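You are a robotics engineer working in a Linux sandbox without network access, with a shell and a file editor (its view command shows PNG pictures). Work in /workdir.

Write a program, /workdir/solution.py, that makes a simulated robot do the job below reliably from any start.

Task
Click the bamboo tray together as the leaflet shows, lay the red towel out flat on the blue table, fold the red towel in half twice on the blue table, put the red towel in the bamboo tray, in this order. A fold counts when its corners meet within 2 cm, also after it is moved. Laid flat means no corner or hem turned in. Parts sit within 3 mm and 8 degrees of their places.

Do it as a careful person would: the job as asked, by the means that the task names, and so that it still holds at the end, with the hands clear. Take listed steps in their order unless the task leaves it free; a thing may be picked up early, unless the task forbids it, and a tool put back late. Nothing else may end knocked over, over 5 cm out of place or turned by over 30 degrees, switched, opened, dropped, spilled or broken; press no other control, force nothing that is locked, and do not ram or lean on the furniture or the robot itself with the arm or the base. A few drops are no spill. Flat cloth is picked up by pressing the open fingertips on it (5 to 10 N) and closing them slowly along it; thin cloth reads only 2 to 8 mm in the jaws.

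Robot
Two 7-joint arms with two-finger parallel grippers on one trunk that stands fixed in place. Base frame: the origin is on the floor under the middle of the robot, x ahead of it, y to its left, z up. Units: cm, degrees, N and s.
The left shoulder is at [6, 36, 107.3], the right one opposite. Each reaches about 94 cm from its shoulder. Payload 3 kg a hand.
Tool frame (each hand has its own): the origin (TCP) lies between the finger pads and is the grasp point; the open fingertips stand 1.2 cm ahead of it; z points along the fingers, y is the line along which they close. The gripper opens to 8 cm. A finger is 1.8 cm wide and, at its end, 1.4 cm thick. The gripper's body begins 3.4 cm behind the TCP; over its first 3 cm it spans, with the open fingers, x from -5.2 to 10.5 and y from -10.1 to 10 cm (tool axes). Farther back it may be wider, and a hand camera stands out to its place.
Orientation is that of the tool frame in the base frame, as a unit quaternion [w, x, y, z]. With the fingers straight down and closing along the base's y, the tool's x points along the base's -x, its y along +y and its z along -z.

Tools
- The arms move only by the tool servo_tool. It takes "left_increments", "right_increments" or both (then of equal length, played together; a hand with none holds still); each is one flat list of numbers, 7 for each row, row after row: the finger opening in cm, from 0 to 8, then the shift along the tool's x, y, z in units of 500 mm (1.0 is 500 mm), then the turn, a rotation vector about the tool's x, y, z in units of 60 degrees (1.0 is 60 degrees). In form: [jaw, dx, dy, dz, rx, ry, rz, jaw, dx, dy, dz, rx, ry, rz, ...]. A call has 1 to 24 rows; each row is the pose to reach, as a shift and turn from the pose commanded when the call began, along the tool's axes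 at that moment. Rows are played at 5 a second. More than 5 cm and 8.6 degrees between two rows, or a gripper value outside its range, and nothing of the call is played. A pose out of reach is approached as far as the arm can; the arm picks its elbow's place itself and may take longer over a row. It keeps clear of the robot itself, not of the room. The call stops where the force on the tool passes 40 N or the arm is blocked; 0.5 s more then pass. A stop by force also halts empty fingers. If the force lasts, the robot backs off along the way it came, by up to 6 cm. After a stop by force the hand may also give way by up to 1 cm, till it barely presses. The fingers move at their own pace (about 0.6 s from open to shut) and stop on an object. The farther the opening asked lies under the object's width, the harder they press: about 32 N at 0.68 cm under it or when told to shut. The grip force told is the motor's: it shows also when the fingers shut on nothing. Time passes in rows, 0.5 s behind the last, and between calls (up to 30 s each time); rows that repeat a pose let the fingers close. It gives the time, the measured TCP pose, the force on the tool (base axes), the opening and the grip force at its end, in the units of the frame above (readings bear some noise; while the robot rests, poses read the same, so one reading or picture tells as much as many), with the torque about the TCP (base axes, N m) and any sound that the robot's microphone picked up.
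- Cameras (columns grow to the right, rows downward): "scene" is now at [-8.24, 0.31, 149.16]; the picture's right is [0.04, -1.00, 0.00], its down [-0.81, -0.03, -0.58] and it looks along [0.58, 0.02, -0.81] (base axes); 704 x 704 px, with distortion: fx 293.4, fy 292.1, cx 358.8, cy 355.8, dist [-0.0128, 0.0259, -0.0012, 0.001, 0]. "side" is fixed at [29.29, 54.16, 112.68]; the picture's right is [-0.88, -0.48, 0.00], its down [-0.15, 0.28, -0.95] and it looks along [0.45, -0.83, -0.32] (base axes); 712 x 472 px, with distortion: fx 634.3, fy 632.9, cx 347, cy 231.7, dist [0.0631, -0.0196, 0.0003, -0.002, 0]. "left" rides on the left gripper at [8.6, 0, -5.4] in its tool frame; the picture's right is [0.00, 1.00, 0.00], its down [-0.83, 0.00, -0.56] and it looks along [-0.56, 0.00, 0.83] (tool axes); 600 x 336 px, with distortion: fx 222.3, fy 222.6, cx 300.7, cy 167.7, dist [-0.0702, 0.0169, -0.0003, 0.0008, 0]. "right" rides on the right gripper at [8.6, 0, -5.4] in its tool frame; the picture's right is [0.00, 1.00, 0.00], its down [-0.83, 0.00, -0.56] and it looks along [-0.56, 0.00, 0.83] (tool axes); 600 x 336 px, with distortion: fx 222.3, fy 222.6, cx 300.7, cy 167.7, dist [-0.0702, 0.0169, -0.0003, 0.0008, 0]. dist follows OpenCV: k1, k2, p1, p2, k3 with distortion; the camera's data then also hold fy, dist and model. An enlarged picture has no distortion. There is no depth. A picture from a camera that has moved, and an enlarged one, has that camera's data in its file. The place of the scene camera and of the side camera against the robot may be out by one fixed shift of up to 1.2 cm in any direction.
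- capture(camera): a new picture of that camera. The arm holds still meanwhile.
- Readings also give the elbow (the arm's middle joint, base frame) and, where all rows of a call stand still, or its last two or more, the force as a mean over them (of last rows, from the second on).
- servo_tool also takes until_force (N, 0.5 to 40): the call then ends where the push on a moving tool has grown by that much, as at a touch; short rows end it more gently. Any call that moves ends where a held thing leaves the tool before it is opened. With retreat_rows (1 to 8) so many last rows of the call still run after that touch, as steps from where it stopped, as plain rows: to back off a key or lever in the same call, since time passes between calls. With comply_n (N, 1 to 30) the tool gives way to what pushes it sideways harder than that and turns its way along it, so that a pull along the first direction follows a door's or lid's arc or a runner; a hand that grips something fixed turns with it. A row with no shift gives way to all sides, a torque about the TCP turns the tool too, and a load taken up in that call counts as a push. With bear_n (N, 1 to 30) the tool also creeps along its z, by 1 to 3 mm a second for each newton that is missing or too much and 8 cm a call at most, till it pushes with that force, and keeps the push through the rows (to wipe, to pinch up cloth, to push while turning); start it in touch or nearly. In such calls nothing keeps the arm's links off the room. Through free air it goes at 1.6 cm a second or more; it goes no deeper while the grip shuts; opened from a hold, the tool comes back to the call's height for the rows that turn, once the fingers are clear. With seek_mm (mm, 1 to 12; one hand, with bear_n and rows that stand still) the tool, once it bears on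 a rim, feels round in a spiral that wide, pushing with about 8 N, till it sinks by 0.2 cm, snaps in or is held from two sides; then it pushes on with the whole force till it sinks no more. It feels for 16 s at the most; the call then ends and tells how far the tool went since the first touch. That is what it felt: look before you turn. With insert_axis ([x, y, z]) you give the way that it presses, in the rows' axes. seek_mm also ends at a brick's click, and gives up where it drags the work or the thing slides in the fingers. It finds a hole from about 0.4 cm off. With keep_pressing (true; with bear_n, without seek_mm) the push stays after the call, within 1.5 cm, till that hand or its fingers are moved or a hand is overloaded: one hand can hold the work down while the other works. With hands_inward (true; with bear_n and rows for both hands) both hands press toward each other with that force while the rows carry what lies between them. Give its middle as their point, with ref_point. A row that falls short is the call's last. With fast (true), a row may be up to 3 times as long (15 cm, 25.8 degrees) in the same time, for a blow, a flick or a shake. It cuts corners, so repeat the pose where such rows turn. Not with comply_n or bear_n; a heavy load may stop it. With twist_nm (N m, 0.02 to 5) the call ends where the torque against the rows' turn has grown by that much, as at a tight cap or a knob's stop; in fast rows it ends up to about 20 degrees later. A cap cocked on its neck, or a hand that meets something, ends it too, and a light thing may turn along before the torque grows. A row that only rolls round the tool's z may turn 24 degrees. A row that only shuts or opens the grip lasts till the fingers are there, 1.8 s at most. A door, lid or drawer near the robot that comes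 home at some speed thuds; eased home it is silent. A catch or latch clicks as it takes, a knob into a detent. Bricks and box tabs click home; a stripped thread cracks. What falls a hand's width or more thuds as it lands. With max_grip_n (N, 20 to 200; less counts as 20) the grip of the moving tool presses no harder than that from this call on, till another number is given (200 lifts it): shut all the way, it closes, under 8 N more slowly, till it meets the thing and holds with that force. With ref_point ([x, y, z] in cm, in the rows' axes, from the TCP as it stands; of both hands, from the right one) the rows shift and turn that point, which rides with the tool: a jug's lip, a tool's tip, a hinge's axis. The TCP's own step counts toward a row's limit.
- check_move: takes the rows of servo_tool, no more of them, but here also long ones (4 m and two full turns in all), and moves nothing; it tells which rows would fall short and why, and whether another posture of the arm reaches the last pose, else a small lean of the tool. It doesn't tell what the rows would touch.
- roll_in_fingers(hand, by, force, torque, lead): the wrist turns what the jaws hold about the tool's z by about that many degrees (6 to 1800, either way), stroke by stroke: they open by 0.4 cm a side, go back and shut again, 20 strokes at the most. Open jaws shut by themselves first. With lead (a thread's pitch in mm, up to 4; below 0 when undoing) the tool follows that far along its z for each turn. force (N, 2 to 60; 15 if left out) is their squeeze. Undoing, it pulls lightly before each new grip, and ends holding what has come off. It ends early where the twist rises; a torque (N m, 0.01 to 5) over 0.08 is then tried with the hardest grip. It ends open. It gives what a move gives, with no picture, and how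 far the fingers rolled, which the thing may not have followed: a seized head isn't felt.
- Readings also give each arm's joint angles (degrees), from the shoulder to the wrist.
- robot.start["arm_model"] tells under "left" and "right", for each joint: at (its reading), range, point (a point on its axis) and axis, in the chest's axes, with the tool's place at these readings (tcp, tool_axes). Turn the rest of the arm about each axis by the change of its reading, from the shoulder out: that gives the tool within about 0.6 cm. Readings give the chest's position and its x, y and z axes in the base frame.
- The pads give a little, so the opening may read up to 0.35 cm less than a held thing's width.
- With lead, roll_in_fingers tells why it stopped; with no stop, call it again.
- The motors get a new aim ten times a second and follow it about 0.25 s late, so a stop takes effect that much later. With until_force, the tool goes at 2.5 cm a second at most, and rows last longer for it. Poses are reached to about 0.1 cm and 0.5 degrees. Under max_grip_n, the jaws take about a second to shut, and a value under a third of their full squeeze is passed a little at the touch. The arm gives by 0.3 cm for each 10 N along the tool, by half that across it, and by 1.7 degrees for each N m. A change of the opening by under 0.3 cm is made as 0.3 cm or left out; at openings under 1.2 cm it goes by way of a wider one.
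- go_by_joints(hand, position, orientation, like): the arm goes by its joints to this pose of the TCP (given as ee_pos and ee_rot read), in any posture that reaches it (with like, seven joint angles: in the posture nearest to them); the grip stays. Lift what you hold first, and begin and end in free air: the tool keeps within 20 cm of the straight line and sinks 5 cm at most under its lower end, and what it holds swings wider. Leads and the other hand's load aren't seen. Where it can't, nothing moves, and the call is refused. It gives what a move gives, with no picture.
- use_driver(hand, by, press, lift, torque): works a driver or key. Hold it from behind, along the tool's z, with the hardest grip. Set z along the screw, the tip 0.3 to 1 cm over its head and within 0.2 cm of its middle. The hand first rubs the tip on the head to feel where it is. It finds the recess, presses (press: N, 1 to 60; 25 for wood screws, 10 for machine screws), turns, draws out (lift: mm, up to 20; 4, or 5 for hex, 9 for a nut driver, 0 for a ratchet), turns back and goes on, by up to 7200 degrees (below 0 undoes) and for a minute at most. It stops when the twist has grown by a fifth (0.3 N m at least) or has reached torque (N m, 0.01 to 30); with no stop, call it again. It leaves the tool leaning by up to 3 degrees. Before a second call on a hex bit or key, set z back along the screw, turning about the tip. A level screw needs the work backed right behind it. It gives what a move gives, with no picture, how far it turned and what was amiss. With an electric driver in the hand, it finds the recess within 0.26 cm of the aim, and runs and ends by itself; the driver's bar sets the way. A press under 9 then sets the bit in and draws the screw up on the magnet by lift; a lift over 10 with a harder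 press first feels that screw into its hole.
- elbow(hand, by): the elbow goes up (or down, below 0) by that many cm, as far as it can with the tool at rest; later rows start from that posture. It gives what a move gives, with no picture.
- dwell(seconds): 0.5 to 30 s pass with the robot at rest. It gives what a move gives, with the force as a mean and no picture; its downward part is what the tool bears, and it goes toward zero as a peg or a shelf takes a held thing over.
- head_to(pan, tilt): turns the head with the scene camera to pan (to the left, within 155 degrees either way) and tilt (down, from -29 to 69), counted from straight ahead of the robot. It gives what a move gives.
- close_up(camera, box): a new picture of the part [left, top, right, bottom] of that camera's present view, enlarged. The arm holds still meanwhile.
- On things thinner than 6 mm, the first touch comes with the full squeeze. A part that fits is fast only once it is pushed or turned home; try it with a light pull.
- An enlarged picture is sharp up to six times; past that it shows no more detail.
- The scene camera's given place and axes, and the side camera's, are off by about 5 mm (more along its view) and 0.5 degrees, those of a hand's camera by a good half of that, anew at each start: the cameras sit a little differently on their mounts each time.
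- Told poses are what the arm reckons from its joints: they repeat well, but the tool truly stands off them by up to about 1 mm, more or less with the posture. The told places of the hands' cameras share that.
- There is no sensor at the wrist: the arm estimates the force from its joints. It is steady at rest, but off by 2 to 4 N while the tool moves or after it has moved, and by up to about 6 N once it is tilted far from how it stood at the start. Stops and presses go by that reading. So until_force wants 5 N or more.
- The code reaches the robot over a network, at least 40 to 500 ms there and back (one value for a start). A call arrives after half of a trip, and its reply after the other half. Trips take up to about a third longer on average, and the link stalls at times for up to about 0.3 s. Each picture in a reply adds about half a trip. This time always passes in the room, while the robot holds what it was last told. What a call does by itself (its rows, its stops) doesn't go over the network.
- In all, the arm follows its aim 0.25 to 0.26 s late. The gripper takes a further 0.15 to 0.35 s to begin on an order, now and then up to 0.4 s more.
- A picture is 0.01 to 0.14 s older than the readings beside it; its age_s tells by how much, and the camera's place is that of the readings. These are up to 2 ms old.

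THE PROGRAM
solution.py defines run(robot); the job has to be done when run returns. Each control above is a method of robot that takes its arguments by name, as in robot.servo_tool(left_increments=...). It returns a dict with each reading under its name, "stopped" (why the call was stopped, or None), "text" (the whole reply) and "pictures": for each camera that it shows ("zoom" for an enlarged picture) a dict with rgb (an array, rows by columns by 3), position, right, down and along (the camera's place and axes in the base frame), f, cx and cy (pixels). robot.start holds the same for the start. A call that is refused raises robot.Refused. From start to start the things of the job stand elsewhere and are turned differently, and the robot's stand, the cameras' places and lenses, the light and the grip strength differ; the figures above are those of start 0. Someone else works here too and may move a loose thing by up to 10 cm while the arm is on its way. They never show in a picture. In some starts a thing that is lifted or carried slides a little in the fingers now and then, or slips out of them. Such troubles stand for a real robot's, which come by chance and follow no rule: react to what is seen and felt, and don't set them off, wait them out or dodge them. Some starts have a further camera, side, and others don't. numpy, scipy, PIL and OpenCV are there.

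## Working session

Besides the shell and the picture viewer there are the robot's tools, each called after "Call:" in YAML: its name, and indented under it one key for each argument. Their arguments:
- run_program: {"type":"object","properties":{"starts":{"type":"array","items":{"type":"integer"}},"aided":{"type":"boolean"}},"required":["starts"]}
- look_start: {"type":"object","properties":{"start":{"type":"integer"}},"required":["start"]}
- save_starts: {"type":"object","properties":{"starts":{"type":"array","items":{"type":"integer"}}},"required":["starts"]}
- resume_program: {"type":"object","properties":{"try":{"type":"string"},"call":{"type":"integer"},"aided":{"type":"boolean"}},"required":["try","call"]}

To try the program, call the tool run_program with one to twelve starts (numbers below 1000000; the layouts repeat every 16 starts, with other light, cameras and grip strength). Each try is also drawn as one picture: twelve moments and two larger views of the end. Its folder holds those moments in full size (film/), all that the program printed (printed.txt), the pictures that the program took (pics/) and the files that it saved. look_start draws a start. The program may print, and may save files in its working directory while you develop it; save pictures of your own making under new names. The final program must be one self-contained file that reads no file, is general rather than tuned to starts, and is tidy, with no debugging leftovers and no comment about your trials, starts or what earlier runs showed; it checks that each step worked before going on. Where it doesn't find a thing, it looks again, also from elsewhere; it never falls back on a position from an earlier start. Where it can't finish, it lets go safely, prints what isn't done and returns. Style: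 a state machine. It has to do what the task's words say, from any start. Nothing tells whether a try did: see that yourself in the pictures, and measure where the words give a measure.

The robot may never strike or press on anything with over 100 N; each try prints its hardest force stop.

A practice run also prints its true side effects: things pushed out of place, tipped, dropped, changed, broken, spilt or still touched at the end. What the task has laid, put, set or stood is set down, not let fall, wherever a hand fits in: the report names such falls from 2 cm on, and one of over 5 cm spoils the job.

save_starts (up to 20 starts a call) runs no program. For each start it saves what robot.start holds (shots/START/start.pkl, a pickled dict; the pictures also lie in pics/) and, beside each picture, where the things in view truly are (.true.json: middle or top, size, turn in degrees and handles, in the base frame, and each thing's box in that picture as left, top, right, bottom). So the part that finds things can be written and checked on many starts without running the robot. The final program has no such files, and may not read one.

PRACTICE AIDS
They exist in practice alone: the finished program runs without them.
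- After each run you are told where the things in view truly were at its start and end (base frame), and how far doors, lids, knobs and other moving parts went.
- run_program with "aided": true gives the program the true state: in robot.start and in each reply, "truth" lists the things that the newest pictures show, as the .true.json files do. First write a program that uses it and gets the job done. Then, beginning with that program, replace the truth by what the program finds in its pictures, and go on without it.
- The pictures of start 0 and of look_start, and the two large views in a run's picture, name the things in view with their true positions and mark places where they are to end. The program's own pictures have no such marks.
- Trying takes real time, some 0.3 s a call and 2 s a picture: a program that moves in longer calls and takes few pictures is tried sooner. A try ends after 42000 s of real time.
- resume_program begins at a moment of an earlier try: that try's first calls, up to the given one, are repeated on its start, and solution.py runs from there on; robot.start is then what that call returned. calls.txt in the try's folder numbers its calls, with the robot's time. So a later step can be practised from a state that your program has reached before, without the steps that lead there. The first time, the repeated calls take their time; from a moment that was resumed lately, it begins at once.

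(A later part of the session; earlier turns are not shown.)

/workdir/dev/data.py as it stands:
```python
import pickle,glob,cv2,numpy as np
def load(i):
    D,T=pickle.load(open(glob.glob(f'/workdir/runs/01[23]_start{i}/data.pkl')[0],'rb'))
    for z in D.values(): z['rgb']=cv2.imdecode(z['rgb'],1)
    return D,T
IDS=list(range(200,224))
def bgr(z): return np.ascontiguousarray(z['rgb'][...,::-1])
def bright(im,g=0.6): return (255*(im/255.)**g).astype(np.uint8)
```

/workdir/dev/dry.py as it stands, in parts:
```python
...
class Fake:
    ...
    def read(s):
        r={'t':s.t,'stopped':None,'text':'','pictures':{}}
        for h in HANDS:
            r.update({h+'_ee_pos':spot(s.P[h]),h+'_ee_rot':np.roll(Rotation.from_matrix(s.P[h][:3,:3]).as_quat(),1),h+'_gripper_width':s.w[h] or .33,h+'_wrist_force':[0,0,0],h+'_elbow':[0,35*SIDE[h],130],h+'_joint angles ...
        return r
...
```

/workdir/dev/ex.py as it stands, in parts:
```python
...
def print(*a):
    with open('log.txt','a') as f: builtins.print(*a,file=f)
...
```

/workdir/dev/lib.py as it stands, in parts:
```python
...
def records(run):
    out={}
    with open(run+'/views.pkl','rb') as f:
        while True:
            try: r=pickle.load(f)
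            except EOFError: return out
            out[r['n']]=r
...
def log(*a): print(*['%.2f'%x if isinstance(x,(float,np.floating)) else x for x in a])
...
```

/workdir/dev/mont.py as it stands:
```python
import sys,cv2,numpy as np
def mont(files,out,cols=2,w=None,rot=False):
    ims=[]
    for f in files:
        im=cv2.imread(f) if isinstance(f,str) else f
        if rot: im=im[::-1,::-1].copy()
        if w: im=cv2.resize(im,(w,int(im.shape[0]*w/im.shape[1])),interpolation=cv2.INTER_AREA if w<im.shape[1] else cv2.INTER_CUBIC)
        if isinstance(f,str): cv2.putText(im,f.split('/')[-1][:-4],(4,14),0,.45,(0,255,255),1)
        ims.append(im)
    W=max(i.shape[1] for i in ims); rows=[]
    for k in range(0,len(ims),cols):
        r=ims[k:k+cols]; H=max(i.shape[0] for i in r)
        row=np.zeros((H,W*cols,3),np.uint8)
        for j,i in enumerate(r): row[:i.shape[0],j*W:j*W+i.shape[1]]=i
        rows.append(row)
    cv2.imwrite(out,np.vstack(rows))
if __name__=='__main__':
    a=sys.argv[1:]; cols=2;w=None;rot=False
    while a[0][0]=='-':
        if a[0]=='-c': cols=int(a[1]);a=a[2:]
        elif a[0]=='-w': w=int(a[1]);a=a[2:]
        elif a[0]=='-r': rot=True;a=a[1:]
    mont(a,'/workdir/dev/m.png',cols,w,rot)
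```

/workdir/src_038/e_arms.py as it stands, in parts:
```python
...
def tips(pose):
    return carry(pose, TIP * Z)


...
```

```bash
cd /workdir/dev; cat > g1.py <<'E'
"""g1.py RUN: true corners from fold 1 on, relative to the bottom tail corner"""
from lib import *
import re
for run in sorted(glob.glob(f'/workdir/runs/{sys.argv[1]}_start*')):
    if len(sys.argv)>2 and run.split('start')[1] not in sys.argv[2:]: continue
    R=records(run); L=open(run+'/log.txt').read(); print('==',run[14:])
    for m in re.finditer(r'  (towel|out|peek) (\d+)|FINAL (\d+)',L):
        r=R[int(m[2] or m[3])]; t=[t for t in r['truth'] if t['name']=='red towel']
        if not t: continue
        C=np.array(t[0]['own_corners'])
        if max(np.linalg.norm(C[0]-C[3]),np.linalg.norm(C[1]-C[2]))>5: continue
        f=lambda v:'(%4.1f %4.1f)'%tuple(v[:2])
        print('  %-5s %3d  c0 %s z%.1f  3-0 %s  2-1 %s  1-0 %s  2-3 %s'%(m[1] or 'FINAL',r['n'],f(C[0]),C[0,2],f(C[3]-C[0]),f(C[2]-C[1]),f(C[1]-C[0]),f(C[2]-C[3])), 'tips',f(tips(r['pose']['left'])) if m[1]=='out' else '')
E
python3 g1.py 038 356 358 359 361 363 367 352 355
```

```text
== 038_start352
  towel  47  c0 (47.0 22.1) z74.1  3-0 ( 0.7  0.3)  2-1 ( 0.7 -0.3)  1-0 (35.6  0.4)  2-3 (35.6 -0.2) tips 
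  towel  48  c0 (43.3 22.1) z73.4  3-0 ( 0.5  0.4)  2-1 ( 0.6 -0.3)  1-0 (35.4 -0.3)  2-3 (35.5 -1.0) tips 
  out    49  c0 (73.3 21.5) z90.5  3-0 ( 0.2  0.4)  2-1 (-0.1  0.0)  1-0 (-24.5  1.3)  2-3 (-24.8  0.9) tips (73.8 20.4)
  out    50  c0 (64.9 21.4) z90.8  3-0 ( 0.2  0.4)  2-1 (-0.1  0.0)  1-0 (-16.0  1.4)  2-3 (-16.3  1.0) tips (65.6 20.4)
  towel  51  c0 (47.7 22.7) z74.4  3-0 ( 0.6  0.4)  2-1 (-0.1  0.0)  1-0 ( 1.0  0.1)  2-3 ( 0.3 -0.3) tips 
  towel  52  c0 (42.7 22.4) z74.0  3-0 ( 0.6  0.4)  2-1 ( 0.0  0.0)  1-0 ( 1.1  0.1)  2-3 ( 0.5 -0.3) tips 
  towel  56  c0 (42.7 22.4) z74.0  3-0 ( 0.6  0.4)  2-1 ( 0.0  0.0)  1-0 ( 1.1  0.1)  2-3 ( 0.5 -0.3) tips 
  towel  58  c0 (49.5 -10.8) z75.0  3-0 ( 1.0  0.4)  2-1 ( 0.1  0.1)  1-0 ( 0.8  0.1)  2-3 (-0.1 -0.2) tips 
  FINAL  59  c0 (49.5 -10.8) z75.0  3-0 ( 1.0  0.4)  2-1 ( 0.1  0.1)  1-0 ( 0.8  0.1)  2-3 (-0.1 -0.2) tips 
== 038_start355
  towel  62  c0 (42.1 18.3) z74.1  3-0 ( 0.3  0.6)  2-1 ( 0.1 -0.1)  1-0 (35.5  0.2)  2-3 (35.3 -0.5) tips 
  towel  63  c0 (38.7 18.6) z73.5  3-0 ( 0.2  0.6)  2-1 ( 0.1 -0.1)  1-0 (35.3 -1.5)  2-3 (35.2 -2.2) tips 
  out    64  c0 (68.4 18.0) z90.1  3-0 ( 0.1  0.6)  2-1 ( 0.0 -0.2)  1-0 (-24.2  0.8)  2-3 (-24.3  0.0) tips (68.8 17.0)
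  out    65  c0 (60.7 17.2) z90.4  3-0 ( 0.1  0.6)  2-1 ( 0.1 -0.2)  1-0 (-16.2  1.7)  2-3 (-16.2  0.9) tips (61.3 16.2)
  towel  66  c0 (44.1 18.5) z74.3  3-0 ( 0.0  0.4)  2-1 ( 0.1 -0.3)  1-0 ( 0.5  0.5)  2-3 ( 0.6 -0.2) tips 
  towel  67  c0 (38.5 18.0) z74.3  3-0 ( 0.1  0.5)  2-1 ( 0.1 -0.2)  1-0 ( 0.5  0.6)  2-3 ( 0.5 -0.1) tips 
  towel  68  c0 (38.3 17.5) z74.2  3-0 ( 0.1  0.5)  2-1 ( 0.1 -0.3)  1-0 ( 0.5  0.6)  2-3 ( 0.5 -0.2) tips 
  towel  72  c0 (38.3 17.5) z74.2  3-0 ( 0.1  0.5)  2-1 ( 0.1 -0.3)  1-0 ( 0.5  0.6)  2-3 ( 0.5 -0.2) tips 
  towel  74  c0 (45.5 -15.1) z74.9  3-0 ( 0.2  0.5)  2-1 ( 0.3 -0.1)  1-0 ( 0.3  0.6)  2-3 ( 0.4  0.0) tips 
  FINAL  75  c0 (45.5 -15.1) z74.9  3-0 ( 0.2  0.5)  2-1 ( 0.3 -0.1)  1-0 ( 0.3  0.6)  2-3 ( 0.4  0.0) tips 
== 038_start356
  towel  40  c0 (74.1 14.7) z74.2  3-0 (-0.9  0.0)  2-1 (-0.7 -0.6)  1-0 (-35.2  0.6)  2-3 (-35.0  0.0) tips 
  towel  41  c0 (69.7 15.3) z74.2  3-0 (-0.8 -0.1)  2-1 (-0.6 -0.6)  1-0 (-35.4 -0.1)  2-3 (-35.2 -0.6) tips 
  out    42  c0 (38.9 16.2) z74.1  3-0 ( 0.4 -0.3)  2-1 (-0.2 -0.5)  1-0 (24.9 -1.5)  2-3 (24.3 -1.7) tips (64.0 13.2)
  out    43  c0 (38.7 16.2) z74.1  3-0 ( 0.4 -0.3)  2-1 (-0.2 -0.5)  1-0 (17.0 -0.5)  2-3 (16.4 -0.7) tips (56.3 14.3)
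  towel  44  c0 (38.2 16.2) z74.1  3-0 ( 0.4 -0.3)  2-1 (-0.6 -0.5)  1-0 ( 1.1  0.0)  2-3 ( 0.1 -0.2) tips 
  towel  45  c0 (33.4 16.3) z73.3  3-0 ( 0.1 -0.4)  2-1 (-0.6 -0.5)  1-0 ( 0.8  0.0)  2-3 ( 0.1 -0.1) tips 
  towel  49  c0 (33.4 16.3) z73.3  3-0 ( 0.1 -0.4)  2-1 (-0.6 -0.5)  1-0 ( 0.8  0.0)  2-3 ( 0.1 -0.1) tips 
  towel  51  c0 (39.7 -16.4) z74.7  3-0 ( 0.2 -0.5)  2-1 (-0.4 -0.5)  1-0 ( 1.1 -0.1)  2-3 ( 0.5 -0.1) tips 
  FINAL  52  c0 (39.7 -16.4) z74.7  3-0 ( 0.2 -0.5)  2-1 (-0.4 -0.5)  1-0 ( 1.1 -0.1)  2-3 ( 0.5 -0.1) tips 
== 038_start358
  towel  50  c0 (79.4 18.9) z74.3  3-0 (-1.0 -0.2)  2-1 (-1.0 -0.6)  1-0 (-35.2  0.3)  2-3 (-35.2 -0.1) tips 
  towel  51  c0 (75.0 19.4) z74.3  3-0 (-0.9 -0.3)  2-1 (-0.9 -0.6)  1-0 (-35.3 -0.3)  2-3 (-35.3 -0.6) tips 
  out    52  c0 (43.4 20.2) z74.1  3-0 ( 0.4 -0.5)  2-1 (-0.2 -0.7)  1-0 (25.6 -1.3)  2-3 (25.0 -1.5) tips (69.2 17.2)
  out    53  c0 (43.2 20.2) z74.1  3-0 ( 0.3 -0.5)  2-1 (-0.2 -0.6)  1-0 (17.4 -0.3)  2-3 (16.9 -0.4) tips (61.1 18.3)
  towel  54  c0 (42.7 20.2) z74.1  3-0 ( 0.3 -0.5)  2-1 (-1.0 -0.7)  1-0 ( 1.8  0.3)  2-3 ( 0.5  0.1) tips 
  towel  55  c0 (38.5 20.2) z73.1  3-0 ( 0.0 -0.4)  2-1 (-1.0 -0.7)  1-0 ( 1.5  0.3)  2-3 ( 0.5  0.0) tips 
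  towel  59  c0 (38.5 20.2) z73.1  3-0 ( 0.0 -0.4)  2-1 (-1.0 -0.7)  1-0 ( 1.5  0.3)  2-3 ( 0.5  0.0) tips 
  towel  61  c0 (45.0 -12.7) z74.7  3-0 ( 0.2 -0.6)  2-1 (-0.7 -0.6)  1-0 ( 2.3  0.4)  2-3 ( 1.4  0.4) tips 
  FINAL  62  c0 (45.0 -12.7) z74.7  3-0 ( 0.2 -0.6)  2-1 (-0.7 -0.6)  1-0 ( 2.3  0.4)  2-3 ( 1.4  0.4) tips 
== 038_start359
  towel  47  c0 (74.3 14.6) z74.4  3-0 (-1.1  0.0)  2-1 (-1.2 -0.5)  1-0 (-34.7  0.2)  2-3 (-34.8 -0.3) tips 
  towel  48  c0 (69.1 15.5) z74.4  3-0 (-1.0 -0.1)  2-1 (-0.9 -0.6)  1-0 (-34.8 -0.6)  2-3 (-34.7 -1.1) tips 
  out    49  c0 (39.1 15.9) z74.1  3-0 ( 0.5 -0.2)  2-1 (-0.2 -0.6)  1-0 (24.5 -1.6)  2-3 (23.8 -2.0) tips (63.8 12.8)
  out    50  c0 (38.8 15.9) z74.1  3-0 ( 0.5 -0.2)  2-1 (-0.2 -0.6)  1-0 (17.0 -0.4)  2-3 (16.3 -0.8) tips (56.4 14.1)
  towel  51  c0 (38.2 15.9) z74.1  3-0 ( 0.5 -0.3)  2-1 (-1.0 -0.7)  1-0 ( 1.5  0.3)  2-3 ( 0.0 -0.1) tips 
  towel  52  c0 (33.4 16.0) z73.2  3-0 ( 0.3 -0.2)  2-1 (-1.0 -0.6)  1-0 ( 1.3  0.3)  2-3 ( 0.0 -0.1) tips 
  towel  56  c0 (33.4 16.0) z73.2  3-0 ( 0.3 -0.2)  2-1 (-1.0 -0.6)  1-0 ( 1.3  0.3)  2-3 ( 0.0 -0.1) tips 
  towel  58  c0 (40.3 -16.5) z74.7  3-0 ( 0.2 -0.4)  2-1 (-0.9 -0.5)  1-0 ( 1.7  0.1)  2-3 ( 0.6  0.0) tips 
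  FINAL  59  c0 (40.3 -16.5) z74.7  3-0 ( 0.2 -0.4)  2-1 (-0.9 -0.5)  1-0 ( 1.7  0.1)  2-3 ( 0.6  0.0) tips 
== 038_start361
  towel  48  c0 (79.5 18.1) z74.4  3-0 (-1.3  0.3)  2-1 (-0.9 -0.7)  1-0 (-35.0  1.1)  2-3 (-34.6  0.1) tips 
  towel  49  c0 (74.7 19.2) z74.4  3-0 (-1.0  0.1)  2-1 (-1.0 -0.8)  1-0 (-35.2 -0.2)  2-3 (-35.2 -1.1) tips 
  out    50  c0 (44.1 20.3) z74.1  3-0 ( 0.5 -0.3)  2-1 (-0.1 -0.7)  1-0 (24.8 -1.7)  2-3 (24.2 -2.1) tips (69.2 17.0)
  out    51  c0 (43.8 20.2) z74.1  3-0 ( 0.4 -0.2)  2-1 (-0.2 -0.6)  1-0 (17.4 -0.5)  2-3 (16.8 -0.9) tips (61.7 18.2)
  towel  52  c0 (43.4 20.3) z74.1  3-0 ( 0.4 -0.3)  2-1 (-1.0 -0.7)  1-0 ( 1.7  0.1)  2-3 ( 0.3 -0.3) tips 
  towel  53  c0 (38.5 20.3) z72.9  3-0 ( 0.0 -0.2)  2-1 (-1.0 -0.7)  1-0 ( 1.3  0.2)  2-3 ( 0.3 -0.3) tips 
  towel  57  c0 (38.5 20.3) z72.9  3-0 ( 0.0 -0.2)  2-1 (-1.0 -0.7)  1-0 ( 1.3  0.2)  2-3 ( 0.3 -0.3) tips 
  towel  59  c0 (44.9 -12.3) z74.7  3-0 ( 0.1 -0.4)  2-1 (-0.8 -0.6)  1-0 ( 2.3  0.2)  2-3 ( 1.4  0.0) tips 
  FINAL  60  c0 (44.9 -12.3) z74.7  3-0 ( 0.1 -0.4)  2-1 (-0.8 -0.6)  1-0 ( 2.3  0.2)  2-3 ( 1.4  0.0) tips 
== 038_start363
  towel  40  c0 (79.3 18.7) z74.3  3-0 (-0.9 -0.2)  2-1 (-0.9 -0.6)  1-0 (-35.0  0.3)  2-3 (-35.0 -0.1) tips 
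  towel  41  c0 (74.5 19.7) z74.3  3-0 (-0.9 -0.2)  2-1 (-0.9 -0.6)  1-0 (-35.2 -0.8)  2-3 (-35.2 -1.2) tips 
  out    42  c0 (44.2 21.6) z74.1  3-0 ( 0.4 -0.5)  2-1 (-0.1 -0.7)  1-0 (24.6 -3.0)  2-3 (24.1 -3.2) tips (69.1 17.2)
  out    43  c0 (43.9 21.6) z74.1  3-0 ( 0.3 -0.5)  2-1 (-0.2 -0.7)  1-0 (17.2 -1.7)  2-3 (16.7 -1.9) tips (61.7 18.5)
  towel  44  c0 (42.7 21.5) z74.1  3-0 ( 0.3 -0.6)  2-1 (-0.9 -0.7)  1-0 ( 1.7 -0.3)  2-3 ( 0.5 -0.4) tips 
  towel  45  c0 (38.2 21.5) z73.0  3-0 ( 0.0 -0.5)  2-1 (-0.8 -0.7)  1-0 ( 1.4 -0.2)  2-3 ( 0.6 -0.4) tips 
  towel  49  c0 (38.2 21.5) z73.0  3-0 ( 0.0 -0.5)  2-1 (-0.8 -0.7)  1-0 ( 1.4 -0.2)  2-3 ( 0.6 -0.4) tips 
  towel  51  c0 (44.4 -11.4) z74.7  3-0 ( 0.2 -0.6)  2-1 (-0.7 -0.6)  1-0 ( 2.0  0.0)  2-3 ( 1.1  0.0) tips 
  FINAL  52  c0 (44.4 -11.4) z74.7  3-0 ( 0.2 -0.6)  2-1 (-0.7 -0.6)  1-0 ( 2.0  0.0)  2-3 ( 1.1  0.0) tips 
== 038_start367
  towel  42  c0 (79.4 18.6) z74.3  3-0 (-1.4 -0.3)  2-1 (-1.0 -1.0)  1-0 (-35.2  0.3)  2-3 (-34.8 -0.4) tips 
  towel  43  c0 (74.8 19.1) z74.3  3-0 (-1.3 -0.3)  2-1 (-0.9 -1.1)  1-0 (-35.4 -0.2)  2-3 (-35.0 -1.0) tips 
  out    44  c0 (43.7 19.6) z74.1  3-0 ( 0.7 -0.6)  2-1 (-0.1 -1.1)  1-0 (25.1 -1.1)  2-3 (24.3 -1.6) tips (69.1 17.1)
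  out    45  c0 (43.5 19.5) z74.1  3-0 ( 0.7 -0.5)  2-1 (-0.2 -1.1)  1-0 (17.4 -0.1)  2-3 (16.5 -0.7) tips (61.4 18.0)
  towel  46  c0 (43.0 19.5) z74.1  3-0 ( 0.7 -0.6)  2-1 (-0.9 -1.0)  1-0 ( 1.6  0.2)  2-3 ( 0.0 -0.2) tips 
  towel  47  c0 (38.3 19.6) z73.0  3-0 ( 0.3 -0.6)  2-1 (-1.0 -1.0)  1-0 ( 1.3  0.2)  2-3 ( 0.0 -0.2) tips 
  towel  51  c0 (38.3 19.6) z73.0  3-0 ( 0.3 -0.6)  2-1 (-1.0 -1.0)  1-0 ( 1.3  0.2)  2-3 ( 0.0 -0.2) tips 
  towel  53  c0 (45.0 -13.1) z74.7  3-0 ( 0.3 -0.7)  2-1 (-1.0 -1.0)  1-0 ( 2.0  0.2)  2-3 ( 0.7 -0.1) tips 
  FINAL  54  c0 (45.0 -13.1) z74.7  3-0 ( 0.3 -0.7)  2-1 (-1.0 -1.0)  1-0 ( 2.0  0.2)  2-3 ( 0.7 -0.1) tips 
```

```bash
cd /workdir; grep -n -B12 -A8 "does not reach the part" runs/038_start366/log.txt | cut -c1-260 | head -70; echo; grep -n -B8 -A3 "does not reach the part" runs/038_start362/log.txt | cut -c1-260 | head -40; echo; grep -n -B8 -A3 "get down to the tray" runs/038_start361/log.txt | cut -c1-260
```

```text
87- 234.5 == find_parts 3 0
88- 237.3   tray in view 33 1.55 [ 0.23 -0.23  0.03] err [ 0.26 -0.14 -0.07] yaw 0.3 tilt 0/0.0
89- 237.3   seen 34 rail 1.30 [58.42 -6.68 75.  ] True err [ 0.23  0.07 -0.13] yaw -0.4 tilt 94/94.0
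90- 237.3 == draw_tray_near 3 0
91- 237.3   effort 0.00
92- 237.3 == pick 3 0
93- 237.3   grasp 0.01 room 4.75 3.60 [58.18 -3.7  75.35] [0. 0. 0.] -27.14
94- 244.2   close 35 1.25 [-0.27 -0.01  0.  ] err [-0.04  0.06 -0.22] yaw -0.4 tilt 94/94.0
95- 244.2   grasp 0.01 room 4.75 3.60 [58.46 -3.77 75.35] [0. 0. 0.] -26.98
96- 250.9   gripped 1.16 33.80 [-1.8 -0.1  1.2]
97- 252.5 == stand_up 3 0
98- 266.9      ! {} ['stopped in row 4 (right hand): the force on the tool passed its limit at 54 N (the readings are from after the'] [('left', array([3.08, 1.09]))] [('left', [59.33, 3.13, 89.95], [10, 32, 7, 124, 118, 74, -70])]
99: 266.9 TROUBLE the left hand does not reach the part
100- 266.9 == recover 3 0
101- 281.6 == find_again 3 0
102- 286.2      ! joints [] [] [('left', [34.99, 49.95, 108.0], [-30, -42, 3, 155, 3, 67, -28]), ('right', [34.97, -50.04, 107.94], [-26, -42, 0, 156, 0, 66, -26])]
103- 286.2   tray in view 36 1.54 [ 0.18 -0.25  0.06] err [ 0.2  -0.17 -0.07] yaw 0.3 tilt 0/0.0
104- 290.9   near 37 (np.float64(0.91), array([ 69.29, -35.33,  75.6 ]), np.True_, 'err [ 0.02 -0.79 -0.92] yaw 82.3 tilt 90/94.0')
105- 290.9 == pick 3 0
106- 290.9   grasp 0.04 room 1.85 3.60 [ 66.33 -34.88  75.95] [0. 0. 0.] 80.25
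107- 296.3   close 38 0.91 [-0.29  0.04 -0.39] err [-0.05 -0.76 -0.43] yaw 87.9 tilt 90/94.0
108- 296.3   near 38 (np.float64(0.92), array([ 68.82, -34.99,  75.6 ]), np.True_, 'err [-0.05 -0.76 -0.43] yaw 87.6 tilt 90/94.0')
109- 296.3   grasp 0.04 room 1.66 3.60 [ 65.84 -34.81  75.95] [0. 0. 0.] 85.80
110- 303.4   gripped 1.19 33.80 [-0.5 -0.1 -0.2]
111- 305.0 == stand_up 3 0
112- 318.0      ! {} [] [('left', array([0.99, 0.62]))] [('left', [59.71, 1.09, 90.27], [-18, 41, 40, 120, 109, 57, -76])]
113: 318.0 TROUBLE the left hand does not reach the part
114- 318.0 == recover 3 0
115- 320.6      ! {} [] [('left', array([1.08, 0.59]))] [('left', [56.66, 11.63, 90.43], [-29, 33, 36, 132, 102, 66, -74])]
116- 332.5 == find_again 3 0
117- 337.1      ! joints [] [] [('left', [35.05, 50.0, 108.02], [-26, -42, 0, 156, 0, 67, -26]), ('right', [34.92, -50.05, 107.87], [-32, -42, 5, 156, 4, 67, -29])]
118- 337.1   tray in view 39 1.55 [ 0.17 -0.24  0.06] err [ 0.2  -0.16 -0.07] yaw 0.3 tilt 0/0.0
119- 341.9   near 40 (np.float64(1.21), array([ 67.31, -42.3 ,  75.6 ]), np.True_, 'err [ 0.11  0.07 -0.09] yaw 0.1 tilt 94/94.0')
120- 341.9 == pick 3 0
121- 341.9   grasp 0.75 room 0.85 3.60 [ 64.34 -41.99  75.95] [0. 0. 0.] 89.96

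77- 178.0 == pick 2 0
78- 178.0   grasp 2.68 room 0.28 3.60 [60.57 -8.93 75.66] [19.41  4.82  0.  ] 77.56
79- 183.2   close 27 0.67 [ 0.16 -0.04 -0.31] err [ 0.12 -0.9   0.42] yaw -76.7 tilt 87/94.0
80- 183.2   near 27 (np.float64(0.59), array([56.55, -7.63, 75.  ]), np.True_, 'err [-0.21 -0.9   0.42] yaw -76.6 tilt 87/94.0')
81- 183.2   grasp 1.57 room 0.60 3.60 [60.04 -8.66 75.35] [0. 0. 0.] 81.49
82- 190.9   gripped 1.21 30.80 [-1.9 -0.9  3. ]
83- 192.5 == stand_up 2 0
84- 203.6      ! {} [] [('left', array([1.12, 1.14]))] [('left', [57.08, 3.35, 90.32], [17, 29, 0, 129, 121, 79, 109])]
85: 203.6 TROUBLE the left hand does not reach the part
86- 203.6 == recover 2 0
87- 206.2      ! {} [] [('left', array([1.09, 0.91]))] [('left', [53.92, 13.86, 90.45], [11, 24, -7, 138, 110, 87, 108])]
88- 218.0 == find_again 2 0

9-  27.3 == find_parts 0 0
10-  27.3   tray in view 7 1.65 [-0.12 -0.03 -0.02] err [-0.01  0.   -0.07] yaw 0.5 tilt 0/0.0
11-  27.3   seen 8 board 1.53 [76.17  1.47 74.  ] False err [ 0.06 -0.08  0.  ] yaw 0.4 tilt 0/0.0
12-  27.3   seen 8 block 0.89 [79.31 -9.76 74.  ] False err [-8.03 -0.21  0.  ] yaw -10.2 tilt 0/0.0
13-  27.3 == draw_tray_near 0 0
14-  27.3   effort 1.72
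15-  27.3   slide [ 68.11 -25.47  74.  ] [ 62.11 -27.47  74.  ] 0.01
16-  40.6   tray in view 9 1.63 [ 0.04  0.01 -0.05] err [ 0.16  0.04 -0.07] yaw 0.4 tilt 0/0.0
17:  44.7 TROUBLE the hand does not get down to the tray
18-  44.7 == recover 0 0
19-  44.7 == find_again 0 0
20-  48.2   tray in view 10 1.65 [-0.17 -0.04  0.03] err [-0.01  0.   -0.07] yaw 0.5 tilt 0/0.0
```

```bash
cd /workdir; cat src/h_assembly.py
```

```text
# ---------------------------------------------------------------- putting the tray together

def top_grip(kind, along=0.0):
    """The tool in the frame of a standing part that it holds from above."""
    return hand_at((along, 0, SHAPES[kind].high[2] - 0.5), 0)


class Assembly(Workplace):
    """The states that click the parts into the tray. The right hand does the work, the left helps."""

    fumbled = None              # where the next part lay when the fingers last failed to take it
    bared = 0                   # how often the towel was drawn off a part
    mirages = ()                # places where a close look showed no part after all

    @property
    def kind(self):
        """The part of the leaflet's next step."""
        return next(kind for k, (kind, _) in enumerate(SITES) if k not in self.seated)

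    def open_table(self, points):
        """Which points lie on the bare table within the right hand's reach."""
        return self.bare(points, 1) & (np.linalg.norm((points - shoulder("right"))[..., :2], axis=-1) < 94)

    def parts_in(self, view, inside):
        """The loose parts that a view shows on the table, or inside the tray, as (score, kind, pose)."""
        if inside:
            kinds = [self.kind]
            where = spot(self.tray), TOP + FLOOR, lambda points: in_tray(self.tray, points)
        else:
            kinds = sorted((kind for k, (kind, _) in enumerate(SITES) if k not in self.seated), key="block".__eq__)
            where = spot(self.table) + 30 * X, TOP, self.open_table
        found, known = [], self.seated_parts()
        for kind in kinds:
            pose, score = find_part(view, kind, *where, self.tray, known)
            if score > 0.6 and (kind == self.kind or score < 1): log("  seen", view.n, kind, score, *(() if pose is None else (spot(pose), is_lying(pose), versus(view, kind, pose))))  #DEV
            if score > 0.7:
                red = sample(view.colour("towel"), view.project(carry(pose, SHAPES[kind].core))).mean()
                if red > 0.03: log("  red", red)  #DEV
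                doubt = 0.25 * sum(np.linalg.norm(middle_of(kind, pose) - point) < 3 for point in self.mirages)
                found.append((score * (red < 0.12) - doubt, kind, pose))
                known = known + [(SHAPES[kind], pose)]
        return found

    def part_near(self, view, point):
        """The next part's pose and score in a view of the right hand: on the table, in the tray or at its site."""
        kind, tray = self.kind, self.tray
        known = [self.own_hand(), *self.seated_parts(), *((SHAPES[other], at) for other, at in self.loose[1:])]
        found = [find_part(view, kind, point, floor, lambda p: region(p) & (np.linalg.norm(p - point, axis=-1) < 20), tray, known)
                 for floor, region in ((TOP, self.open_table), (TOP + FLOOR, lambda p: in_tray(tray, p, -2)))]
        colour = part_colour(view, kind, point, tray)
        found += [search(view, SHAPES[kind], [tray @ site], cells((-0.4, 0.5), (-0.4, 0.5), 0.2), colour, 0.2, 1, known)
                  for k, (other, site) in enumerate(SITES) if other == kind and k not in self.seated
                  if sample(colour, view.project(carry(tray @ site, SHAPES[kind].core))).mean() > 0.6]
        log("  near", view.n, *((round(s, 2), spot(p), is_lying(p), versus(view, kind, p)) for p, s in found if s > 0.4))  #DEV
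        return max(found, key=lambda item: item[1])

    def find_again(self):
        """Look from above for the part that was last under the right hand."""
        point = spot(self.arms.pose("right")) * [1, 1, 0] + TOP * Z
        self.arms.park(jaw=8.0)
        self.follow_tray()
        self.arms.travel({"right": looking_at(point, 33, 180, 22)})
        pose, score = self.part_near(self.eyes.hand("right"), point)
        if score < 0.6:
            return self.find_parts
        self.loose[0] = self.kind, pose
        return self.pick

    def looks_for_parts(self):
        """Ever wider looks for the parts; each gives what it shows and the score that ends the search."""
        (x, y, _), front, middle = spot(self.tray), self.front, self.table[1, 3]
        yield self.parts_in(self.eyes.scene((front, front + 48), (middle - 36, middle + 26)), False), SURE
        yield self.parts_in(self.eyes.scene((x - 20, x + 20), (y - 20, y + 20)), True), SURE
        for aside in (-36, 36):
            yield self.parts_in(self.eyes.scene((front, front + 60), (middle + aside - 32, middle + aside + 32)), False), 1.1
        for heading in (270, 200) if self.kind != "rail" else ():
            self.arms.travel({"right": looking_at((front + 26, middle - 6, TOP), 38, heading, 0)})
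            yield self.parts_in(self.eyes.hand("right"), False), 1.15

    def find_parts(self):
        """Find the next part; if it shows nowhere, the towel may lie on it."""
        self.arms.park(jaw=8.0)
        self.follow_tray()
        seen, best = [], 0
        for found, enough in self.looks_for_parts():
            seen = sorted(seen + found, key=lambda item: (item[1] != self.kind, -item[0]))
            best = max([score for score, kind, _ in seen if kind == self.kind], default=0)
            if best > enough:
                break
        self.loose = []
        for _, kind, pose in seen:
            if all(np.linalg.norm(middle_of(kind, pose) - middle_of(*other)) > 2.5 for other in self.loose):
                self.loose.append((kind, pose))
        return self.draw_tray_near if best > (SURE if self.kind == "rail" else 0.8) else self.draw_towel_aside

    def draw_tray_near(self):
        """Slide the tray toward the robot if its far side is out of easy reach."""
        def effort(tray):
            return max(min(strain("right", tray @ site @ flip @ top_grip(kind)) for flip in (np.eye(4), HALF_TURN))
                       for k, (kind, site) in enumerate(SITES) if k not in self.seated)

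        log("  effort", effort(self.tray))  #DEV
        if effort(self.tray) > 0.05 and not in_tray(self.tray, spot(self.loose[0][1])):
            options = [(3 * effort(tray) + 0.02 * np.linalg.norm(way), tray)
                       for way in cells((-20, 0), (-6, 7), 2.0) for tray in [shift(*way) @ self.tray]
                       if on_table(self.table, carry(tray, TRAY_BODY.corners), 1).all()]
            for cost, tray in sorted(options, key=lambda item: item[0]):
                if cost < 3 * effort(self.tray) and self.way_is_clear(tray):
                    log("  slide", spot(self.tray), spot(tray), effort(tray))  #DEV
                    self.slide_tray(tray)
                    break
        return self.pick

    def plan_grasp(self, pose, lift=0.0):
        """The best way to take the next part: the tool's pose, the opening, the part's pose in the tool, the room."""
        kind, lying, others = self.kind, is_lying(pose), self.obstacles()
        shape, middle, heading = SHAPES[kind], middle_of(kind, pose), bearing(pose[:3, 0])
        openings = [{"rail": 3.6, "board": 7.2, "block": 6.2}[kind]] if lying else [3.6, 2.4]
        height = middle[2] - shape.high[1] + TIP + 0.15 + lift if lying else pose[2, 3] + shape.high[2] - 0.5
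        tilts = (0, 8, -8) if kind == "rail" else (0,) if lying else (0, 8, -8, 16, -16, 24, -24, 32, -32)
        hands, options = {opening: hand_shape(opening) for opening in openings}, []
        for flip, along, lean, tilt, opening in itertools.product(
                (0, 180), (0, 1.2, -1.2, 2.4, -2.4), (0, 10, -10, 20, -20), tilts, openings):
            if lying and (along < 0 or lean < 0):
                continue
            corner = 0.9 * abs(np.sin(np.radians(lean))) + lying * (opening / 2 + 1.4) * abs(np.sin(np.radians(tilt)))
            square = hand_at((*middle[:2], height + corner), heading + flip) @ shift(along, 0, 0)
            tool = square @ turn(X, tilt) @ turn(Y, -lean)
            cost = strain("right", tool) + abs(along) / shape.high[0] + abs(lean) / 50 + abs(tilt) / (30 - 20 * lying)
            cost += abs(winding("right", tool)) / 2000 + (openings[0] - opening) / 2
            options.append((cost, tool, opening, inverse(square @ turn(Y, -lean)) @ pose))
        least, best = np.inf, None
        for cost, tool, opening, held in sorted(options, key=lambda item: item[0]):
            if cost >= least:
                break
            room = min(gap(hands[opening], tool, others), carry(tool, hands[opening].prisms[0].corners)[:, 2].min() - TOP)
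            cost += 2 * max(0, 1.2 - room) + 5 * max(0, 0.3 - room)
            if cost < least:
                least, best = cost, (tool, opening, held, room)
        log("  grasp", least, "room", best[3], best[1], spot(best[0]), slant(best[0]), winding("right", best[0]))  #DEV
        return best

    def pick(self):
        """Look at the next part from close by, take it and lift it."""
        arms, (kind, pose) = self.arms, self.loose[0]
        tool, opening, _, _ = self.plan_grasp(pose)
        aside = tool[:3, 1] * np.sign(tool[:3, 1] @ (shoulder("right") - spot(tool))) * [1, 1, 0]
        arms.travel({"right": shift(*(4.5 * aside + 9 * Z)) @ tool}, jaw=max(opening, 3.6))
        view = self.eyes.hand("right")
        hidden = [self.own_hand()] + [(SHAPES[other], at) for other, at in self.loose[1:]]
        pose, score = search(view, SHAPES[kind], [slid(pose, (0, 0, yaw)) for yaw in range(-12, 13, 3)],
                             cells((-2, 2.1), (-2, 2.1), 0.25), part_colour(view, kind, spot(pose), self.tray), 0.25, 2, hidden)
        log("  close", view.n, score, difference(self.loose[0][1], pose)[[0, 1, 5]], versus(view, kind, pose))  #DEV
        if score < SURE:
            other, merit = self.part_near(view, spot(pose))
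            if merit > max(0.75, score + 0.2):
                self.loose[0] = kind, other
                return self.pick
            if score < 0.55:
                self.mirages += (middle_of(*self.loose[0]),)
                return self.find_parts
        self.loose[0] = kind, pose
        if self.bared < 2 and sample(view.colour("towel"), view.project(carry(pose, SHAPES[kind].core))).mean() > 0.08:
            return self.draw_towel_aside
        around = view.project(middle_of(kind, pose) + cells((-5, 5), (-5, 5), 0.5, -0.6))
        tool, opening, held, room = self.plan_grasp(pose, 0.35 * (sample(view.colour("towel"), around).mean() > 0.03))
        if room < 0.15 or self.fumbled is not None and np.linalg.norm(middle_of(kind, pose) - self.fumbled) < 2:
            return self.shove
        self.fumbled = middle_of(kind, pose)
        above = tool @ shift(0, 0, -5)
        arms.travel({"right": above}, height=above[2, 3] + 4, step=4.5, jaw=opening)
        if not arms.move("right", tool, step=1.5, until_force=10):
            raise Trouble(f"the fingers do not get down round the {kind}")
        arms.grip(["right"], 0)
        across = {"rail": 1.0}.get(kind, SHAPES[kind].high[2]) if is_lying(pose) else 1.3
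        log("  gripped", arms.width("right"), arms.reading["right_finger_force"], arms.force("right"))  #DEV
        if abs(arms.width("right") - across) > 0.35:
            arms.grip(["right"], opening)
            raise Trouble(f"the {kind} is not squarely in the fingers")
        self.held, self.fumbled = held, None
        arms.move("right", raised(tool, 2.5), raised(shift(*(aside * 1.5)) @ tool, 9), step=3)
        self.check_hold()
        return self.stand_up if is_lying(pose) else self.align

    def shove(self):
        """Press on a part that is hard to take, and slide it to where the fingers have room round it."""
        arms, (kind, pose), others = self.arms, self.loose[0], self.obstacles()
        top = np.r_[middle_of(kind, pose)[:2], carry(pose, SHAPES[kind].points)[:, 2].max()]
        open_hand, shut_hand = hand_shape(6), hand_shape(0)
        inward = toward(bearing(shoulder("right") - top))
        start = max((tips_at(top, bearing(pose[:3, 0]) + quarter, lean * inward)
                     for quarter in range(0, 360, 90) for lean in (0, 12, 24, 36)),
                    key=lambda tool: (min(1, gap(shut_hand, tool, others)) - strain("right", tool)
                                      - np.linalg.norm(slant(tool)) / 100))

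        def merit(way):
            grasps = [tips_at(top + way - 1.1 * Z, bearing(pose[:3, 0]) + flip) for flip in (0, 180)]
            return (max(min(1.5, gap(open_hand, tool, others)) - strain("right", tool) for tool in grasps)
                    + sum(min(1.5, gap(SHAPES[kind], shift(*(way * share)) @ pose, others)) for share in (0.3, 0.65, 1))
                    - 9 * (not on_table(self.table, top + way, 5)) - np.linalg.norm(way) / 30)

        way = max((far * toward(angle) for far in (4, 7, 11) for angle in range(0, 360, 20)), key=merit)
        self.fumbled = None
        arms.travel({"right": raised(start, 5)}, height=top[2] + 9, step=4.5, jaw=0)
        if not arms.move("right", raised(start, -0.6), step=0.5, until_force=6):
            touch = arms.pose("right")
            arms.play({"right": [(0, shift(*(way * share)) @ touch) for share in np.r_[0, 0, np.linspace(0, 1, 12)]]}, bear_n=6)
        log("  shoved", top, way, tips(arms.pose("right")), arms.force("right"))  #DEV
        arms.rise(["right"], 8)
        return self.find_again

    def check_hold(self):
        if self.arms.width("right") < 0.6:
            raise Trouble(f"the {self.kind} has slipped out of the fingers")

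    def stand_up(self):
        """Turn a lying part upright: the left hand takes its end and rolls it, the right takes it anew."""
        arms, kind = self.arms, self.kind
        shape = SHAPES[kind]
        way = np.sign(self.held[0, 0])                       # the part's x along the tool's x, or against it
        level = hand_at((min(self.front + 19, 61), -6, TOP + 17), -75)
        flat = motion(np.r_[0, 0, 0, 0, np.degrees(np.arcsin(way * self.held[2, 0])), 0])
        arms.travel({"right": raised(level @ flat, -7)}, height=TOP + 10, step=4.5)
        arms.move("right", level @ flat, rest=1)
        part = arms.pose("right") @ self.held @ (np.eye(4) if way > 0 else HALF_TURN)
        reach = shape.high[0] - 1.1
        hold = shift(-reach, 0, 2.7 if kind == "rail" else shape.middle[2]) @ turn(Y, 90) @ HALF_TURN
        roll = -90 * np.sign(part[:3, 2] @ np.cross(level[:3, 0], Z))
        lying = part @ shift(*shape.middle) @ turn(X, -4 * np.sign(part[2, 1]) * (kind == "rail")) @ shift(*-shape.middle)
        left = lying @ hold
        ready = turn(left[:3, 2], roll) @ left
        ready = placed(ready, spot(left) - 12 * left[:3, 2])
        arms.travel({"left": hand_at(spot(ready) + [0, 12, 8], 180)}, jaw=4.5)
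        if not (arms.move("left", ready, step=9) and arms.move("left", left @ shift(0, 0, -5), step=9)
                and arms.move("left", left, step=2.5, rest=1)):
            raise Trouble("the left hand does not reach the part")
        arms.grip(["left"], 0)
        log("  left holds", arms.width("left"), arms.force("left"), arms.force("right"))  #DEV
        if abs(arms.width("left") - 1.3) > 0.35:
            raise Trouble(f"the left hand has missed the {kind}")
        arms.grip(["right"], 8.0)
        self.held = None
        upright = placed(ready, spot(left))
        right = upright @ inverse(hold) @ top_grip(kind, max(0, 4.5 - reach))
        arms.move("right", raised(right, 4))
        arms.move("left", upright, step=9, rest=1)
        arms.move("right", right, jaw=4.0, step=1.5, rest=1)
        arms.grip(["right"], 0)
        log("  right holds", arms.width("right"), arms.force("left"), arms.force("right"))  #DEV
        if abs(arms.width("right") - 1.3) > 0.35:
            raise Trouble(f"the right hand has missed the {kind}")
        self.held = inverse(arms.pose("right")) @ arms.pose("left") @ inverse(hold)
        arms.grip(["left"], 4.5)
        arms.move("left", upright @ shift(0, 0, -10), hand_at(spot(ready) + [0, 12, 8], 180), step=9)
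        return self.align

    def held_in(self, view):
        """The held part's pose in the tool as the hand's camera shows it; it may have slid in the fingers."""
        tool, hidden, fits = self.arms.pose("right"), [self.own_hand()], []
        for along, pitch in itertools.product((0, 0.3, -0.3, 0.9, -0.9), (0, 8, -8)):
            def held(n):
                return motion([along + n[0], n[1], n[2], 0, pitch + n[3], 0]) @ self.held

            numbers, (share,) = fit(lambda n: [(view, view.camera, SHAPES[self.kind], tool @ held(n), hidden)],
                                    np.array([0.5, 0.1, 0.4, 3] if pitch else [0.5, 0.1, 0.1, 0.25]), (14, 6, 3, 2))
            fits.append((share - 0.02 * abs(along) - 0.12 * bool(pitch), held(numbers)))
        share, held = max(fits, key=lambda item: item[0])
        log("  held", view.n, share, difference(np.eye(4), held @ inverse(self.held))[[0, 1, 2, 4]], "before", versus(view, self.kind, tool @ self.held), "after", versus(view, self.kind, tool @ held))  #DEV
        pickle.dump((view.n, self.kind, self.held, self.tray), open("held.pkl", "ab"))  #DEV
        if share < 0.4:
            raise Trouble(f"the {self.kind} sits askew in the fingers")
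        return held

    def align(self):
        """Carry the held part to its place, and see from high and from low how the tray and the part stand."""
        arms, kind = self.arms, self.kind

        def cost(item):
            tool = self.tray @ item[1] @ inverse(self.held)
            crowded = max(0, 1 - gap(hand_shape(2), tool, self.surroundings(self.loose[1:])))
            unwinding = abs(winding("right", tool) - winding("right", arms.pose("right")))
            return strain("right", tool) + 3 * crowded + unwinding / 900

        def look(aside, height):
            inward = unit((spot(self.tray) - spot(self.tray @ site)) * [1, 1, 0])
            goal = placed(self.tray @ site, spot(self.tray @ site) * [1, 1, 0] + aside * inward + (TOP + RIM + height) * Z)
            arms.travel({"right": goal @ inverse(self.held)}, height=TOP + 13, step=4.5)
            self.check_hold()
            return self.eyes.hand("right")

        def hidden():
            return [self.own_hand(), (SHAPES[kind], arms.pose("right") @ self.held), *self.seated_parts()]

        self.site = min(((k, site @ flip) for k, (other, site) in enumerate(SITES) for flip in (np.eye(4), HALF_TURN)
                         if other == kind and k not in self.seated), key=cost)
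        site = self.site[1]
        self.tray = self.tray_in(look(10, 12), hidden())
        view = look(4, 3.5)
        self.held = self.held_in(view)
        numbers, (share,) = fit(lambda n: [(view, view.camera, TRAY_WITH_PINS, slid(self.tray, n), hidden())],
                                np.array([0.2, 0.2, 0.5]), (6, 4, 2.5, 2))
        self.tray = slid(self.tray, numbers)
        log("  low", share, numbers, versus(view, "tray", self.tray))  #DEV
        return self.insert if share > 0.4 else self.align

    def enter_slot(self, site):
        """Dip one corner into the slot, bring it up against its side and its end, and swing the rest in after it."""
        arms, length, grip = self.arms, SHAPES[self.kind].high[0], inverse(self.held)
        end = np.sign(grip[0, 3] + 0.5 * grip[0, 0])
        side = np.sign(site[:3, 1] @ (shoulder("right") - spot(site)))

        def dipped(depth, back, aside, roll, rise=0.8):
            """The tool's pose with the leading corner that deep and that far from its place."""
            corner = np.array([end * length, side * 0.6, 0])
            return (site @ shift(*(corner + [-end * back, -side * aside, RIM - FLOOR - depth]))
                    @ turn(Y, end * np.degrees(rise / length)) @ turn(X, -side * roll) @ shift(*-corner) @ grip)

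        arms.move("right", dipped(-1.5, 0.7, 0.3, 10), dipped(-0.4, 0.7, 0.3, 10), step=2, rest=2)
        arms.move("right", dipped(0.27, 0.7, 0.3, 10), dipped(0.3, 0.7, 0.3, 10), dipped(0.42, 0.7, -0.2, 10),
                  *(dipped(0.7 - roll / 40, 0.7, -0.15, roll) for roll in (8, 6, 4, 2, 0)),
                  dipped(0.7, -0.2, -0.05, 0), step=0.17)
        log("  slid", difference(dipped(0.7, -0.2, -0.05, 0), arms.pose("right")), arms.force("right"))  #DEV
        arms.move("right", *(dipped(0.7, max(-0.5, 0.6 * rise - 0.68), -0.05, 0, rise) for rise in np.linspace(0.7, 0, 8)),
                  dipped(1.6, -0.45, -0.05, 0, 0), step=0.2, until_force=12)
        log("  swung", difference(dipped(1.6, -0.1, -0.05, 0, 0), arms.pose("right")), arms.force("right"))  #DEV
        arms.play({"right": [(0, arms.pose("right"))] * 5}, bear_n=12)

    def enter_pins(self, site):
        """Lower the rail's feet onto the pins, feeling round if they land on top, and press till it clicks."""
        arms, home, clicks = self.arms, site @ inverse(self.held), self.arms.clicks
        arms.move("right", raised(home, 2.5), raised(home, 1.5), step=2, rest=2)
        arms.move("right", raised(home, 0.55), step=0.2, until_force=5)
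        log("  eased", difference(home, arms.pose("right")), arms.force("right"))  #DEV
        if arms.pose("right")[2, 3] > home[2, 3] + 0.68:
            arms.play({"right": [(0, arms.pose("right"))] * 3}, bear_n=10, seek_mm=3, insert_axis=(-home[2, :3]).tolist())
            log("  sought", difference(home, arms.pose("right")), arms.force("right"), extra(arms.reading))  #DEV
        for force in (12, 22, 30):
            if arms.clicks == clicks and arms.pose("right")[2, 3] < home[2, 3] + 0.75:
                arms.play({"right": [(0, arms.pose("right"))] * 6}, bear_n=force)
                log("  pressed", force, difference(home, arms.pose("right")), arms.force("right"))  #DEV
        if arms.clicks == clicks and arms.pose("right")[2, 3] < home[2, 3] + 0.4:
            arms.move("right", raised(arms.pose("right"), -1.6), step=0.08)
            log("  forced", difference(home, arms.pose("right")), arms.force("right"))  #DEV
        if arms.clicks == clicks:
            raise Trouble("the rail has not clicked home")

    def insert(self):
        """Put the held part in, check that it is home and let go of it."""
        arms, kind = self.arms, self.kind
        index, site = self.site[0], self.tray @ self.site[1]
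        if kind == "rail":
            self.enter_pins(site)
        else:
            self.enter_slot(site)
            log("  home", difference(site @ inverse(self.held), arms.pose("right")), arms.force("right"))  #DEV
            if abs(difference(site, arms.pose("right") @ self.held)[2]) > 0.35:
                raise Trouble(f"the {kind} has not gone down into its slot")
        arms.grip(["right"], 4.0)
        self.held = None
        self.seated.append(index)
        self.loose = []
        arms.rise(["right"], 8)
        view = self.eyes.hand("right")  #DEV
        pickle.dump((view.n, kind, site, self.tray), open("seat.pkl", "ab"))  #DEV
        log("  seated", view.n, versus(view, kind, site), versus(view, "tray", self.tray))  #DEV
        return self.carry_on

    def put_part_down(self):
        """Set a part that a hand still holds down in the tray, or under the left hand on the table."""
        arms = self.arms
        holding = [hand for hand in HANDS if arms.jaw[hand] == 0 and arms.width(hand) > 0.6]
        if "right" in holding and self.held is not None:
            if arms.pose("left")[2, 2] > -0.5:
                arms.grip(["left"], 5.0)
                arms.move("left", arms.pose("left") @ shift(0, 0, -12))
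            arms.move("right", raised(arms.pose("right"), 4), step=1)
            if arms.width("right") > 0.6 and arms.reading["stopped"] is None:
                heading = wrap(bearing(self.tray[:3, 0]), 200, 180)
                arms.travel({"right": hand_at(spot(self.tray) + 9 * Z, heading)}, height=TOP + 14, step=4.5)
            holding = ["right"]
        for hand in holding[::-1]:
            arms.move(hand, placed(arms.pose(hand), [*spot(arms.pose(hand))[:2], TOP + 1.5]), step=0.5, until_force=6)
            arms.grip([hand], min(8.0, arms.width(hand) + 2.5))
            arms.move(hand, arms.pose(hand) @ shift(0, 0, -6), step=2)
        self.held = None
```

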